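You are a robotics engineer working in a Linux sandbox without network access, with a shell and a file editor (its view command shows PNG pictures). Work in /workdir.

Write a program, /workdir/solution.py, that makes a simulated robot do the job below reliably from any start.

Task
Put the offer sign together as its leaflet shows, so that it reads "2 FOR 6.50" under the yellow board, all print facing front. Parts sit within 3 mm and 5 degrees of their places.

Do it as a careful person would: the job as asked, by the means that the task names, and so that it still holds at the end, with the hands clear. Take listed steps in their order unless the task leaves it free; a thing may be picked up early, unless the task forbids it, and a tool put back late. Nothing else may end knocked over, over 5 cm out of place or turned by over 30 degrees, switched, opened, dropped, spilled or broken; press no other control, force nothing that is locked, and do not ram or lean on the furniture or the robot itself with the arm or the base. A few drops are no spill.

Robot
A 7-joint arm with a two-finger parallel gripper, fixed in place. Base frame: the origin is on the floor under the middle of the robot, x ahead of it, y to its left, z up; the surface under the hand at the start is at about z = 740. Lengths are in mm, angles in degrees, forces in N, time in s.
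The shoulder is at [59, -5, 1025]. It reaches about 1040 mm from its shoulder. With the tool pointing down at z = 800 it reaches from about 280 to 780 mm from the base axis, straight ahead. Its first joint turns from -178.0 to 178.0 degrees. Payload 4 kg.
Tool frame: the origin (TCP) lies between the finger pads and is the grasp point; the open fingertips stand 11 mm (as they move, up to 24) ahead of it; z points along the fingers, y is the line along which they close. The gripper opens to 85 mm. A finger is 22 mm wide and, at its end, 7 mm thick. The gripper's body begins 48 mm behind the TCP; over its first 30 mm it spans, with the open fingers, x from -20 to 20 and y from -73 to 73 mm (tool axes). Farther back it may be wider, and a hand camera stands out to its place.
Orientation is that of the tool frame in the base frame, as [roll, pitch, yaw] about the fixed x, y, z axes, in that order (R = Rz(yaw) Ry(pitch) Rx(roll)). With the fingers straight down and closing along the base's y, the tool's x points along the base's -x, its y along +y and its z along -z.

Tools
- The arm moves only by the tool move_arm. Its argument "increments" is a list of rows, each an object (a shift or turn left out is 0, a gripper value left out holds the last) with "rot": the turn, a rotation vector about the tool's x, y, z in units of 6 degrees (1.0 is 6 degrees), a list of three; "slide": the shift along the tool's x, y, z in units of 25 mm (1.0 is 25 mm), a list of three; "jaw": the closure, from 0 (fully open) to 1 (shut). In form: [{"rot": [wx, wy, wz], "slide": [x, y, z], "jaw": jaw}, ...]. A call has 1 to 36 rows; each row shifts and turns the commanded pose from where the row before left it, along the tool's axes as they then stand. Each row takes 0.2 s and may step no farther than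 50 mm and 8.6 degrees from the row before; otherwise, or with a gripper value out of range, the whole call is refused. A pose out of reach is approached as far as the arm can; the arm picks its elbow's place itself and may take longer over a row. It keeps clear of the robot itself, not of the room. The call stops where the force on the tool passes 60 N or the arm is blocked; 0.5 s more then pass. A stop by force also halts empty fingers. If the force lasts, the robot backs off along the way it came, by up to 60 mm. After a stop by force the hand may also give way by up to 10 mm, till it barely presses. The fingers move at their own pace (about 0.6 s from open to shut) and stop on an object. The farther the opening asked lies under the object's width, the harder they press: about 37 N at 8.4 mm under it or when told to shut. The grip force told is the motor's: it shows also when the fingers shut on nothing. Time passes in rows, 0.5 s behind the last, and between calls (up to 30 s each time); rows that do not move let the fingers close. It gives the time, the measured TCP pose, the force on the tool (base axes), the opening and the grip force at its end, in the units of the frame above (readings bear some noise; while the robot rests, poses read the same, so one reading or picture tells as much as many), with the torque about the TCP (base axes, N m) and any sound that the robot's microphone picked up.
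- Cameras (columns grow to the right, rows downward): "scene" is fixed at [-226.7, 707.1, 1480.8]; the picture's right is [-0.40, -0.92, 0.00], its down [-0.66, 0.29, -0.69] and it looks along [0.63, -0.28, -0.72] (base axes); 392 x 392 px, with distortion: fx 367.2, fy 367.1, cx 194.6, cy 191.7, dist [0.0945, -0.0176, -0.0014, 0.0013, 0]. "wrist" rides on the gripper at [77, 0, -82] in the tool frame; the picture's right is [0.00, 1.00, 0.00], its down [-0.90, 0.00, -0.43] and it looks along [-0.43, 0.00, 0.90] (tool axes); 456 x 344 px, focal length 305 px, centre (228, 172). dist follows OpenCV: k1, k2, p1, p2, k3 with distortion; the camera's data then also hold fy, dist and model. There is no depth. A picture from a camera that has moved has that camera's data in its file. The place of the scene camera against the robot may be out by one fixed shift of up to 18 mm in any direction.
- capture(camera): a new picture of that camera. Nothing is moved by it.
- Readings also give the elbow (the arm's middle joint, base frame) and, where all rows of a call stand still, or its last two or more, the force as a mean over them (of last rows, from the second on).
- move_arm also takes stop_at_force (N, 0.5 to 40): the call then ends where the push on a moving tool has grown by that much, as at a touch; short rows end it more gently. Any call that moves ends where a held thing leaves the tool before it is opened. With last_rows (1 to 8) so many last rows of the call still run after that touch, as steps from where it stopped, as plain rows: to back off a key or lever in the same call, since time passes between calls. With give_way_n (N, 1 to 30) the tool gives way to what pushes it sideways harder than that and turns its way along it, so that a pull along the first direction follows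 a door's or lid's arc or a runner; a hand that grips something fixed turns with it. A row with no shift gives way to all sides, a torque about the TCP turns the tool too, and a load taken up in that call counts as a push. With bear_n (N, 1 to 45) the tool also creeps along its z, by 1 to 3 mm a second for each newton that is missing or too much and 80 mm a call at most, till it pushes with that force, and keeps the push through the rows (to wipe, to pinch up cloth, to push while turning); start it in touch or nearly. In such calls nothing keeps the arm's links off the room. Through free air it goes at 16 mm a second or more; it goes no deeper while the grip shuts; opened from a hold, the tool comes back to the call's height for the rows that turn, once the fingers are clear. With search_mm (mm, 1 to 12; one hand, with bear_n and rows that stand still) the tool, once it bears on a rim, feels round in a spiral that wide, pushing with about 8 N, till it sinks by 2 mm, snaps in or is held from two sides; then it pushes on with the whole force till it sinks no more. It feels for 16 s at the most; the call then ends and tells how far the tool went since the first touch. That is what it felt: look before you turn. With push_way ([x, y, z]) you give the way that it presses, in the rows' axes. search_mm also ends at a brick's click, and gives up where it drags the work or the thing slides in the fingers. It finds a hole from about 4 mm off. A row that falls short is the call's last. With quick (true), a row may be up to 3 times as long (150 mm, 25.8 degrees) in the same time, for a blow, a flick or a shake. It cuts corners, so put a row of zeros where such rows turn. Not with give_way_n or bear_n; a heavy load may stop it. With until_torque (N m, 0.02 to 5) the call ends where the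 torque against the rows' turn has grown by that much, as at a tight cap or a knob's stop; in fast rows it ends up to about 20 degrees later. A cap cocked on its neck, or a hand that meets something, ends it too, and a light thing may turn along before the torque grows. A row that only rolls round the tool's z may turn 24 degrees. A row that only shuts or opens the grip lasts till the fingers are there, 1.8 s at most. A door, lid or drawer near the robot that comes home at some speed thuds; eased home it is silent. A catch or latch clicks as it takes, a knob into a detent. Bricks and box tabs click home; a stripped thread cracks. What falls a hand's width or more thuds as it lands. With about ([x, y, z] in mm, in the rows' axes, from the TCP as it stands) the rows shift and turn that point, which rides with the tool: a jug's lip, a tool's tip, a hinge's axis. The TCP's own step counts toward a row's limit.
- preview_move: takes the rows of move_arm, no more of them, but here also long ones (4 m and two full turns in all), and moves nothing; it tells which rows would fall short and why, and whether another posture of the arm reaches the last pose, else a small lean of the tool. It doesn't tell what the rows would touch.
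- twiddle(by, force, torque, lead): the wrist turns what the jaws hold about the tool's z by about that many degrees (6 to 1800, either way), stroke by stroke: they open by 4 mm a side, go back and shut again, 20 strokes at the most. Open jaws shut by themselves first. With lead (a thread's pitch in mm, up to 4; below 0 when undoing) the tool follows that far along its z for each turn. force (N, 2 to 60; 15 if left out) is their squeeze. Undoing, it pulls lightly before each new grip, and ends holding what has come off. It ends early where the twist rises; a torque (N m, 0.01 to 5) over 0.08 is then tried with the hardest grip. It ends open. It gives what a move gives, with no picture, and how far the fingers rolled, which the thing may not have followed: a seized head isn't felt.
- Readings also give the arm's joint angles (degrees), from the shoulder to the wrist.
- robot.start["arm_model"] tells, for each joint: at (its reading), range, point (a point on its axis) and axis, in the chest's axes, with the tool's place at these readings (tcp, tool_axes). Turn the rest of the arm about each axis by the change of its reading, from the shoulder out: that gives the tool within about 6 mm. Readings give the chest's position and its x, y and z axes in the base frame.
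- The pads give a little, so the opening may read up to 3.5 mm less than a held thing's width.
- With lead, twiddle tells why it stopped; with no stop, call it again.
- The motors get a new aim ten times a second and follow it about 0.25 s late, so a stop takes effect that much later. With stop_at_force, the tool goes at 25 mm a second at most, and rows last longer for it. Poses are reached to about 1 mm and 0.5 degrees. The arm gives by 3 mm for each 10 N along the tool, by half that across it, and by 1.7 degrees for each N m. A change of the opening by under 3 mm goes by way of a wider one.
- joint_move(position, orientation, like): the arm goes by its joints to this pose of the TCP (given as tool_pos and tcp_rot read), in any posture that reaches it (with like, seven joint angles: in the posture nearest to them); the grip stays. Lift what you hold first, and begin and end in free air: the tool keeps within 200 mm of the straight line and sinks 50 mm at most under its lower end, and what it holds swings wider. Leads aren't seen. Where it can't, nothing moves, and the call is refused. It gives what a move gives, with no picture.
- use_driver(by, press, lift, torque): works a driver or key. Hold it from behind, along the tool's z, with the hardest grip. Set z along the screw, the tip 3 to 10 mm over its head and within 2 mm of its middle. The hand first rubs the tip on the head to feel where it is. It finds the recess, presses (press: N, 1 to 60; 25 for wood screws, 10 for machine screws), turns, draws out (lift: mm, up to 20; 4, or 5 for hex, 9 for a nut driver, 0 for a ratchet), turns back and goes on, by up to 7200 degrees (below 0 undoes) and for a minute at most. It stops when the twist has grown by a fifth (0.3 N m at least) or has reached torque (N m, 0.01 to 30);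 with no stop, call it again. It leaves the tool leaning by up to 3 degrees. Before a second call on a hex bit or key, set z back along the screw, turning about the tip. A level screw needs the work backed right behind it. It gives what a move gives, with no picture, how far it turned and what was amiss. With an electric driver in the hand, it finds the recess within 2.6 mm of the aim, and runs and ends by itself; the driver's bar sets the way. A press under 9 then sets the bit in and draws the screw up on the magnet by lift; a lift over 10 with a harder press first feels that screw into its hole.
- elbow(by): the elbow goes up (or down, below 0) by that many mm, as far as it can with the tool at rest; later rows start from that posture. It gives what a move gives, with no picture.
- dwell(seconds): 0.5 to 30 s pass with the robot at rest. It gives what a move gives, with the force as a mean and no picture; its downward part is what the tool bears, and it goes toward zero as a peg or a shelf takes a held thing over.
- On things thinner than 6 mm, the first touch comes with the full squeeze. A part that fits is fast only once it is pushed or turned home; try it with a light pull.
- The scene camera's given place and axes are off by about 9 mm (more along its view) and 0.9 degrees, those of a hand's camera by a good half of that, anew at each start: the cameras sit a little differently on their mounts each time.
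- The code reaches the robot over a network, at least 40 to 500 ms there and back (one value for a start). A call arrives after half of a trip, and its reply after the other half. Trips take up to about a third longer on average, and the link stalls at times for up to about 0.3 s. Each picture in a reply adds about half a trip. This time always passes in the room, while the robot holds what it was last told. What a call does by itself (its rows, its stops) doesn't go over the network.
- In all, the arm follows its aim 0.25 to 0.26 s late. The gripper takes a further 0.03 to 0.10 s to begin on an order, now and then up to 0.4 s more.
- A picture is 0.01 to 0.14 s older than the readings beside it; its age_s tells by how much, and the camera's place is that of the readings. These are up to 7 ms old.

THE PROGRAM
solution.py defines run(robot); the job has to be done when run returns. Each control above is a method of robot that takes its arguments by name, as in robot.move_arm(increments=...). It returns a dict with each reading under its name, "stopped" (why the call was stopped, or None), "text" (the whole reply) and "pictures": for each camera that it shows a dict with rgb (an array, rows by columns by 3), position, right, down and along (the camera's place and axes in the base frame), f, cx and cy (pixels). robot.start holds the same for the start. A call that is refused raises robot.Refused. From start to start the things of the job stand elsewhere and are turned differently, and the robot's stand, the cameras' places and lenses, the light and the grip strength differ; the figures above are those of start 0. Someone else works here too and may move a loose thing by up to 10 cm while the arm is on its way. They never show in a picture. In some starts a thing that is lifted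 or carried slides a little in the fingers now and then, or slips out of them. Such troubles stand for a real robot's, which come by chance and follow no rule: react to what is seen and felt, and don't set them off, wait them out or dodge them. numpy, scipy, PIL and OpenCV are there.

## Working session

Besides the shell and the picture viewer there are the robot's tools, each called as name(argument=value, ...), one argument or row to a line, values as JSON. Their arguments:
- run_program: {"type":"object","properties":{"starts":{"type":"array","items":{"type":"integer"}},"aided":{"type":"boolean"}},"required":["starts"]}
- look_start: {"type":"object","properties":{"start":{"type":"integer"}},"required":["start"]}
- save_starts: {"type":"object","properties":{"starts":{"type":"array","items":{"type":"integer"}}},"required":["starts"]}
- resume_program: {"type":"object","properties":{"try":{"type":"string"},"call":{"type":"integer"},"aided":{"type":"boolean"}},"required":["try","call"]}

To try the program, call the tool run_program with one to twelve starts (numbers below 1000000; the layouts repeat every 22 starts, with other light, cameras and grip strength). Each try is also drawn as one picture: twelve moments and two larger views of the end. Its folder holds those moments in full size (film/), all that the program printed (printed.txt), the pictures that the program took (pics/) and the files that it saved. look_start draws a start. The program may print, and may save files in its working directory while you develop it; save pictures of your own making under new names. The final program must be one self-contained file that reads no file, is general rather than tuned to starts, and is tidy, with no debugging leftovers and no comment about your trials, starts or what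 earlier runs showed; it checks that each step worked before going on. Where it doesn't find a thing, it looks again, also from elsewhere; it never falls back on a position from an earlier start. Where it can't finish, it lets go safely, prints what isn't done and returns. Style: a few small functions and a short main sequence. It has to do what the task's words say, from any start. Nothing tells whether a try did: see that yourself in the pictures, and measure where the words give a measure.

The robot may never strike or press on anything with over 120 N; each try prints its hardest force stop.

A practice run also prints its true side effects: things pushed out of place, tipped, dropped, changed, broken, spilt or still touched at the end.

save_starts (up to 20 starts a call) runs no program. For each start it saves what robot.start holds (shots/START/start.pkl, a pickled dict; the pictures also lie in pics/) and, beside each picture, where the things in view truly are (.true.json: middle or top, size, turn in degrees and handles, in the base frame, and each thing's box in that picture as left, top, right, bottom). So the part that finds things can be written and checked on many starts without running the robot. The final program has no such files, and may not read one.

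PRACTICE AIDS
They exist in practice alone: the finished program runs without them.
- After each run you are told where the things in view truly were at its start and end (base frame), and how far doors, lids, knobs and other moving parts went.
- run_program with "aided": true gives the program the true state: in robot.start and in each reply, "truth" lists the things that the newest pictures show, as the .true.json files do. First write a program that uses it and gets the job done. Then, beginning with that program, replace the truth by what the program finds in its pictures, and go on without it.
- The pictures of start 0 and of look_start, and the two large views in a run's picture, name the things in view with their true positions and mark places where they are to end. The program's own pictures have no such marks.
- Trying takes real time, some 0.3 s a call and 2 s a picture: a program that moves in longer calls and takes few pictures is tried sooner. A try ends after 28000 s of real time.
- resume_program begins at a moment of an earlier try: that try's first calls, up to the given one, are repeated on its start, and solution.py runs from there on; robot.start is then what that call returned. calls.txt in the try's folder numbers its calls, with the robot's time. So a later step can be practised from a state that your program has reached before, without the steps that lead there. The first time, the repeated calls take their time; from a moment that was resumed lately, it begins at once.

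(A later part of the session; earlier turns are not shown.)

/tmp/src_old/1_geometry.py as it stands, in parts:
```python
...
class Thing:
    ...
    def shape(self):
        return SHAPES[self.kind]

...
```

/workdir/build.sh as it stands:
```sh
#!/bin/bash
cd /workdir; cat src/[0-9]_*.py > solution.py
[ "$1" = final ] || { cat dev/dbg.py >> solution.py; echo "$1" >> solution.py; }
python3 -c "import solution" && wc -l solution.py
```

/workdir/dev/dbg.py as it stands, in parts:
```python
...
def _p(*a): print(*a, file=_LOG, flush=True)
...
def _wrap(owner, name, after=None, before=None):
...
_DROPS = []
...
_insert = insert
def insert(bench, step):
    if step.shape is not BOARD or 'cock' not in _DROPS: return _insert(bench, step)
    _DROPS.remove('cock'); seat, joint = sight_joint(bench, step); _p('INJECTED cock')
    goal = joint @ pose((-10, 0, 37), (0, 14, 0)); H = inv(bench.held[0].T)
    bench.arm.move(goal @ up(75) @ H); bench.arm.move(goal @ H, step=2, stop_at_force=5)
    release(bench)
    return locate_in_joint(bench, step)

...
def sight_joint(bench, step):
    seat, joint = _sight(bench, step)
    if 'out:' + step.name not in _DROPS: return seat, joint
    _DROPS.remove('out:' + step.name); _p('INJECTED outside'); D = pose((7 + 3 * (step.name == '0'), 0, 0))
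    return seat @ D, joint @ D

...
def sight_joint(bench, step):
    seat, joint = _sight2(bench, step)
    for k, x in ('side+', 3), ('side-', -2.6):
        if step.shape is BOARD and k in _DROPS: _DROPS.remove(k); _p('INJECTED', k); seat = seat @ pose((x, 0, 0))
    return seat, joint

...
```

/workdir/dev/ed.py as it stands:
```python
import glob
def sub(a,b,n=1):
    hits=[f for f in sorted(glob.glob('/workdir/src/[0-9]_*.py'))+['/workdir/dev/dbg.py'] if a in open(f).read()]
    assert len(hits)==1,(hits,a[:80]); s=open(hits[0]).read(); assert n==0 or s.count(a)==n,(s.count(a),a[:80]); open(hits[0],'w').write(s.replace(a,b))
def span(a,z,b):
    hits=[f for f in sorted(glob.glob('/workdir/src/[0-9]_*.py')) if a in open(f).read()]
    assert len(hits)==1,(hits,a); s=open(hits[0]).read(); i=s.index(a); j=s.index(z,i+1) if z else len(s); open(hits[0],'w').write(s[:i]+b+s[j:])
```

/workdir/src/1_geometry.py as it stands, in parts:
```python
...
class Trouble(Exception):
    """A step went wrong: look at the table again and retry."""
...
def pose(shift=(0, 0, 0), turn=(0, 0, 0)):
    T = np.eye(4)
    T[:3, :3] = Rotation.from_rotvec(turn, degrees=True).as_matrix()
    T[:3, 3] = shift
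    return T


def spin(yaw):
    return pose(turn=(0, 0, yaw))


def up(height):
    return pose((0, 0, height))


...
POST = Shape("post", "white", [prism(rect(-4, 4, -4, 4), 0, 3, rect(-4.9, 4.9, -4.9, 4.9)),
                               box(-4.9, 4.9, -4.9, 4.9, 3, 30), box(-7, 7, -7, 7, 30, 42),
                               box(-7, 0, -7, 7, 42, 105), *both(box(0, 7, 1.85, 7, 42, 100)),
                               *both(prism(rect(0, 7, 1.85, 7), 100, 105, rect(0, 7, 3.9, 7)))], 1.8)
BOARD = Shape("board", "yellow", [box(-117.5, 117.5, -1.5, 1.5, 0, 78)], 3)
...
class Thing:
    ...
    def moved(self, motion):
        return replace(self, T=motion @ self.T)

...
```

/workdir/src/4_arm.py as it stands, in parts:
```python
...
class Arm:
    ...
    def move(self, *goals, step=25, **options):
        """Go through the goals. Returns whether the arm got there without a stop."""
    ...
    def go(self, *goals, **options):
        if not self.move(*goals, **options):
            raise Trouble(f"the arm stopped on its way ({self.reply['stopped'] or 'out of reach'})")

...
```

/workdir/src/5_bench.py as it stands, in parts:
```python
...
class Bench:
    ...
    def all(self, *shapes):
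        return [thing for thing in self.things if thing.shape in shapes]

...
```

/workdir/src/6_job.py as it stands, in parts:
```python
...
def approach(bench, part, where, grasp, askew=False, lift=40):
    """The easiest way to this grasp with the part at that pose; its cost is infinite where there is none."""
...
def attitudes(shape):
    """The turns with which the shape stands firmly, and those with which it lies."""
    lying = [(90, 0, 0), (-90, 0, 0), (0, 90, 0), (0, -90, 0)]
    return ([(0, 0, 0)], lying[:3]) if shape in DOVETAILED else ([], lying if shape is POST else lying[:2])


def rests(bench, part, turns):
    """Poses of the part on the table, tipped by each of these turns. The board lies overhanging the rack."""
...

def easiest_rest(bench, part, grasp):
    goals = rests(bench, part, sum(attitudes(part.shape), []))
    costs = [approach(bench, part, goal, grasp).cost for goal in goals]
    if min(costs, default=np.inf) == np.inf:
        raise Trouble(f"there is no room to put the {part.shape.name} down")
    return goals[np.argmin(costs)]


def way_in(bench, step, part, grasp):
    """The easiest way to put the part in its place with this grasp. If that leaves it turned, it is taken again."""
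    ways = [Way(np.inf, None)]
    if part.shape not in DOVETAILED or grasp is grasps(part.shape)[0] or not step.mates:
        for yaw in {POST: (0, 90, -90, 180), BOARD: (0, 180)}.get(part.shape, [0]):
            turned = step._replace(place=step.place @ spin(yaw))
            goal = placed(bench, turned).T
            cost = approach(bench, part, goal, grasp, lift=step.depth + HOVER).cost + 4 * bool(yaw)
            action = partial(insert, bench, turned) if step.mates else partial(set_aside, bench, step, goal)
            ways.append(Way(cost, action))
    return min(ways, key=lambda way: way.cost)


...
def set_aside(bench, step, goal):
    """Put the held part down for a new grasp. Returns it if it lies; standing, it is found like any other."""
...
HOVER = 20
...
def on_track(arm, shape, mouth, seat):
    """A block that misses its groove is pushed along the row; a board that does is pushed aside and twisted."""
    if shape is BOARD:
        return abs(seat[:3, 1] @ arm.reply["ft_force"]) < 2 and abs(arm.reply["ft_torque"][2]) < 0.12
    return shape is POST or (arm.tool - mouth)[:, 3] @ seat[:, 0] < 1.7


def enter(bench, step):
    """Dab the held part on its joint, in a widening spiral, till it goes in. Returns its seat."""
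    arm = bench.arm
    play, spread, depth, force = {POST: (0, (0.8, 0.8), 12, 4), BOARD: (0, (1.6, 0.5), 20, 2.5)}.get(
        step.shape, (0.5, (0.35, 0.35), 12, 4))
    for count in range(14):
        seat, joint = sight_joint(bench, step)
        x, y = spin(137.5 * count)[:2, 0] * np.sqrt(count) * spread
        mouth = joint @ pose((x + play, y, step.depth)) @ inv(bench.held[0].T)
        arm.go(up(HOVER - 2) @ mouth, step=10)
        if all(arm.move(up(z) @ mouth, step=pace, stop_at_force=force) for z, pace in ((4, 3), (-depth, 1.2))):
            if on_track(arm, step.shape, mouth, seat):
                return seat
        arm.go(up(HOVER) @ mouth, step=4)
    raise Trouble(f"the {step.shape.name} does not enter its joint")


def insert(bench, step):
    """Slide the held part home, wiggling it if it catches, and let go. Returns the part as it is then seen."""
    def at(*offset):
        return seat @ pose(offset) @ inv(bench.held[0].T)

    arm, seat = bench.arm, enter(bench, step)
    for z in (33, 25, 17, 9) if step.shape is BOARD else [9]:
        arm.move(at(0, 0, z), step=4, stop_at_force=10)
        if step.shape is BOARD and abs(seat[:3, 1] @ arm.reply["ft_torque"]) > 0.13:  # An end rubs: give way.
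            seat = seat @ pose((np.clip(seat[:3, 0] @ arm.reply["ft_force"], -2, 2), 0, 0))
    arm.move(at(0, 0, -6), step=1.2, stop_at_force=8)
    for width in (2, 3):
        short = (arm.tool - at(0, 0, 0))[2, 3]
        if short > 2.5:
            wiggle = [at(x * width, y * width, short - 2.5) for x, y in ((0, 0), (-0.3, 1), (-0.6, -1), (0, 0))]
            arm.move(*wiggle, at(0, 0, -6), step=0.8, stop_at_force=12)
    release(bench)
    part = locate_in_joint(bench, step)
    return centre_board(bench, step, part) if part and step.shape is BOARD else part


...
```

```bash
cd /workdir && grep -v "^  \[pic\|elbow\|TRUE\|STRAIGHTEN False\|SURVEY\|track foot\|track post\|read_board\|move True {} \|'stop_at_force': 15\|PATCHES" runs/049_start608/log.txt | cut -c1-175 | head -50
```

```text
STEP board call 23
  CHECK board absent
  FALLEN board 0.77 pics [12, 13, 14, 15] [624.13 307.02 759.82] up [ 0.   -1.    0.01]
  PLAN board [652.8 280.6 760.3] [-85.1 -37.2  36.8] w78 c1.6 -> set_aside [500.5 488.4 771.5] [-78.2 -53.   53. ]
    track board 0.92 [-0.5 -0.   0.1] [0.  0.1 0. ]
  move True {'stop_at_force': 4} err [-0.7  0.5  0.6] [-0.1 -0.2 -0.1] F [0.0, -0.6, 0.3] Tq [-0.04, -0.01, -0.01] w 85.2  call 46
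  PICKED board grasp [-45.   -7.5  39. ] [  0.  127.3 127.3] skew [0. 0. 0.] [ 0. -0.  0.] w 77.8 20.5
  move False {'step': 2, 'stop_at_force': 3} err [  0.9  -0.3 -23.8] [-0.2  0.2  0.1] F [-0.3, 0.2, -0.1] Tq [-0.05, -0.03, -0.04] w 77.8 stopped in row 10: touch call 52
  SEAT [-229.4 -149.7  -23. ] [-81.4  44.9 -44.7]
  FALLEN board 0.78 pics [19, 20, 21, 22] [467.2  510.86 774.62] up [ 0.15  0.99 -0.01]
  PLAN board [503.2 496.  775.1] [-84.1 -47.2  58.9] w3 c8.1 -> insert joint 0
    track board 0.62 [ 0.2 -0.1  2.3] [-0.  -0.1 -0. ]
  move True {'stop_at_force': 4} err [ 0.6  1.3 -0.1] [ 0.1  0.2 -0.1] F [0.8, -0.3, -0.2] Tq [0.01, 0.0, -0.02] w 29.0  call 70
  PICKED board grasp [40.4  0.  71.2] [178.5   0.   23.5] skew [0.  5.9 1.6] [30. -0. -0.] w 9.8 20.5
    shift [-0.05 -0.03  0.  ] slack 0.0
  move True {'step': 3, 'stop_at_force': 2.5} err [ 0.7 -0.3 -0.3] [-0.  -0.  -0.2] F [0.1, -0.6, -0.1] Tq [-0.02, -0.01, 0.01] w 2.8  call 77
  move False {'step': 1.2, 'stop_at_force': 2.5} err [  5.7  -0.3 -18.4] [-0.1  0.1 -0.2] F [0.4, -0.3, 1.8] Tq [0.09, 0.08, -0.03] w 2.8 stopped in row 7: touch call 78
    shift [-0.03 -0.02  0.  ] slack 0.0
  move True {'step': 3, 'stop_at_force': 2.5} err [-0.1  0.5  0.6] [0.3 0.1 0.3] F [-0.9, 0.3, 0.1] Tq [0.01, 0.0, -0.03] w 2.8  call 83
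  move False {'step': 1.2, 'stop_at_force': 2.5} err [  3.7   0.1 -15.6] [0.3 0.3 0.3] F [0.4, 0.5, 1.1] Tq [0.07, 0.06, 0.01] w 2.8 stopped in row 10: touch call 84
    shift [-0.01 -0.03  0.  ] slack 0.0
  move True {'step': 3, 'stop_at_force': 2.5} err [-2.  -0.4 -0.8] [-0.1 -0.1 -0.1] F [-0.1, -0.8, -0.3] Tq [0.01, -0.02, 0.02] w 2.8  call 89
  move False {'step': 1.2, 'stop_at_force': 2.5} err [  3.6  -0.  -15.7] [-0.1  0.2 -0.1] F [0.1, -0.2, 0.5] Tq [0.08, 0.05, 0.02] w 2.8 stopped in row 10: touch call 90
    shift [-0.01 -0.04  0.  ] slack 0.0
  move True {'step': 3, 'stop_at_force': 2.5} err [ 0.6 -0.3 -2. ] [ 0.1 -0.1  0.2] F [0.6, -0.6, -0.5] Tq [0.03, 0.05, -0.02] w 2.8  call 95
  move False {'step': 1.2, 'stop_at_force': 2.5} err [  4.1   0.5 -15.9] [ 0.1 -0.   0.2] F [0.0, 0.0, 1.0] Tq [0.08, 0.09, -0.02] w 2.8 stopped in row 10: touch call 96
    shift [-0.03 -0.05  0.  ] slack 0.0
  move True {'step': 3, 'stop_at_force': 2.5} err [-0.9 -0.7 -0.4] [0.2 0.2 0.1] F [-0.6, 0.9, 0.2] Tq [0.0, -0.02, 0.03] w 2.8  call 102
  move False {'step': 1.2, 'stop_at_force': 2.5} err [  4.5  -0.1 -14.6] [0.2 0.7 0. ] F [1.1, -0.6, 0.5] Tq [0.03, 0.02, 0.01] w 2.8 stopped in row 12: touch call 103
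    shift [-0.01 -0.05  0.  ] slack 0.0
  move True {'step': 3, 'stop_at_force': 2.5} err [0.9 1.6 0.4] [ 0.1 -0.  -0.4] F [0.3, 0.5, 0.2] Tq [0.01, -0.01, 0.0] w 2.8  call 108
  move False {'step': 1.2, 'stop_at_force': 2.5} err [  5.7   0.6 -15.4] [-0.   0.2  0. ] F [0.7, 0.7, 1.5] Tq [0.08, 0.05, 0.02] w 2.8 stopped in row 10: touch call 109
    shift [-0.   -0.05  0.  ] slack 0.0
  move True {'step': 3, 'stop_at_force': 2.5} err [-0.  -0.9  1.2] [-0.1  0.1 -0.3] F [0.4, 0.4, -0.5] Tq [-0.02, -0.01, 0.01] w 2.8  call 114
  move False {'step': 1.2, 'stop_at_force': 2.5} err [  4.3  -0.  -15.1] [-0.2  0.3  0.1] F [0.3, 0.1, 1.7] Tq [0.12, 0.09, 0.0] w 3.0 stopped in row 10: touch call 115
    shift [ 0.   -0.08  0.  ] slack 0.0
  move True {'step': 3, 'stop_at_force': 2.5} err [-0.3  0.2  0.7] [ 0.1  0.2 -0.3] F [-0.6, -0.8, -0.2] Tq [0.0, 0.04, -0.02] w 3.1  call 120
  move False {'step': 1.2, 'stop_at_force': 2.5} err [  5.2   0.6 -14.6] [ 0.1  0.4 -0.3] F [0.0, 0.0, 0.8] Tq [0.09, 0.03, -0.07] w 3.1 stopped in row 10: touch call 121
    shift [-0.01 -0.05  0.  ] slack 0.0
  move True {'step': 3, 'stop_at_force': 2.5} err [ 0.3 -0.7  0.9] [ 0.2 -0.2  0.1] F [-0.1, 0.7, -0.6] Tq [0.04, -0.02, -0.03] w 2.7  call 126
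  move False {'step': 1.2, 'stop_at_force': 2.5} err [  3.4  -0.2 -12.4] [0.1 0.1 0.1] F [-0.2, 0.1, 1.4] Tq [0.07, 0.07, 0.01] w 2.7 stopped in row 13: touch call 127
    shift [-0.02 -0.05  0.  ] slack 0.0
  move True {'step': 3, 'stop_at_force': 2.5} err [ 0.3 -0.3 -0.7] [ 0.3  0.3 -0.2] F [-0.5, 1.9, -0.2] Tq [0.03, 0.01, -0.02] w 2.7  call 132
  move False {'step': 1.2, 'stop_at_force': 2.5} err [  3.9   0.8 -10. ] [0.2 0.4 0.3] F [-0.1, 0.0, 1.0] Tq [0.14, 0.05, -0.02] w 2.7 stopped in row 16: touch call 133
    shift [ 0.06 -0.05  0.  ] slack 0.0
  move True {'step': 3, 'stop_at_force': 2.5} err [ 0.6  1.  -1.5] [-0.1 -0.1  0.2] F [-0.7, 0.3, -0.1] Tq [0.01, 0.02, 0.02] w 2.7  call 138
  move False {'step': 1.2, 'stop_at_force': 2.5} err [  2.6   0.9 -11.6] [-0.   0.2 -0.3] F [0.3, -0.3, 1.5] Tq [0.07, 0.09, 0.0] w 2.7 stopped in row 15: touch call 139
    shift [-0.   -0.06  0.  ] slack 0.0
  move True {'step': 3, 'stop_at_force': 2.5} err [-0.8  0.5  1.1] [0.1 0.1 0. ] F [-0.8, 0.3, 0.1] Tq [-0.01, 0.03, 0.04] w 2.7  call 144
  move False {'step': 1.2, 'stop_at_force': 2.5} err [  3.1   1.5 -11.4] [0.1 0.2 0. ] F [0.5, 0.6, 0.8] Tq [0.07, 0.05, -0.02] w 2.7 stopped in row 14: touch call 145
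```

View /workdir/runs/049_start608/film.png

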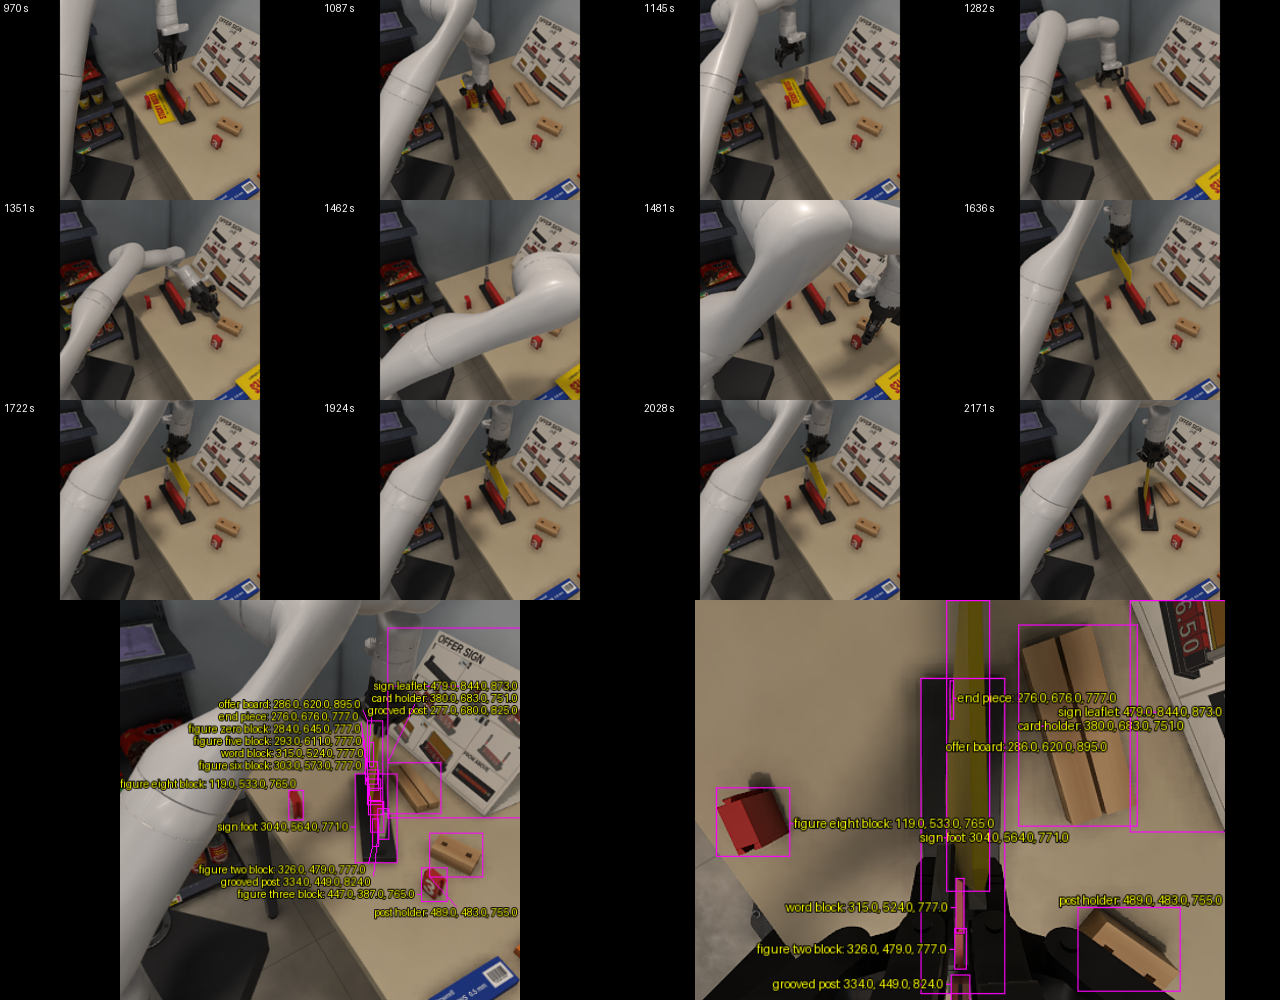

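```bash
cd /workdir && python3 - <<'EOF'
exec(open('dev/ed.py').read())
span('def easiest_rest','def way_in','''def easiest_rest(bench, part, grasp):
    """Where to let go of the part, held with this grasp."""
    ways = [approach(bench, part, goal, grasp) for goal in rests(bench, part, sum(attitudes(part.shape), []))]
    if all(way.cost == np.inf for way in ways):
        raise Trouble(f"there is no room to put the {part.shape.name} down")
    return min(ways, key=lambda way: way.cost).T @ inv(grasp.T)


''')
span('def enter','def insert','''def enter(bench, step):
    """Dab the held part on its joint, in a widening spiral, till it goes in. Returns its seat if it does."""
    arm = bench.arm
    along, spread, depth, force, dabs = {POST: (0, 0.8, 12, 4, 14), BOARD: (0, 0.6, 20, 2.5, 9)}.get(
        step.shape, (0.5, 0.35, 12, 4, 14))
    for count in range(dabs):
        seat, joint = sight_joint(bench, step)
        x, y = spin(137.5 * count)[:2, 0] * np.sqrt(count) * spread
        mouth = joint @ pose((x + along, y, step.depth)) @ inv(bench.held[0].T)
        arm.go(up(HOVER - 2) @ mouth, step=10)
        if all(arm.move(up(z) @ mouth, step=pace, stop_at_force=force) for z, pace in ((4, 3), (-depth, 1.2))):
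            if on_track(arm, step.shape, mouth, seat):
                return seat
        elif step.shape is BOARD:  # The torque tells which end sticks out and has met its post.
            off = seat[:3, 0] * np.clip(-25 * seat[:3, 1] @ arm.reply["ft_torque"], -2, 2)
            bench.held = [bench.held[0].moved(pose(off @ mouth[:3, :3]))]
        arm.go(up(HOVER) @ mouth, step=4)


''')
sub("along, spread, depth, force, dabs","play, spread, depth, force, dabs")
sub("pose((x + along, y, step.depth))","pose((x + play, y, step.depth))")
sub('''    arm, seat = bench.arm, enter(bench, step)
''','''    arm, seat = bench.arm, enter(bench, step)
    if seat is None and step.shape is BOARD:  # The camera cannot measure the board in the hand, so it is taken anew.
        return set_aside(bench, step, easiest_rest(bench, bench.held[0].moved(arm.tool), bench.grasp))
    if seat is None:
        raise Trouble(f"the {step.shape.name} does not enter its joint")
''')
open('dev/dbg.py','a').write('''
def _offset(r, b, t, g, w):
    for k, x in ('off+', 4.5), ('off-', -4.5), ('far', 30):
        if t.shape is BOARD and k in _DROPS: _DROPS.remove(k); _p('INJECTED', k); b.held[0].T = b.held[0].T @ pose((x, 0, 0))
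_wrap(globals(), 'pick', _offset)
''')
EOF
./build.sh "_SETS=[['board'],['off+'],['board'],['off-'],['board'],['far']]"; awk 'length>120' src/*.py; python3 -c "import solution"
```

```text
1697 solution.py
```

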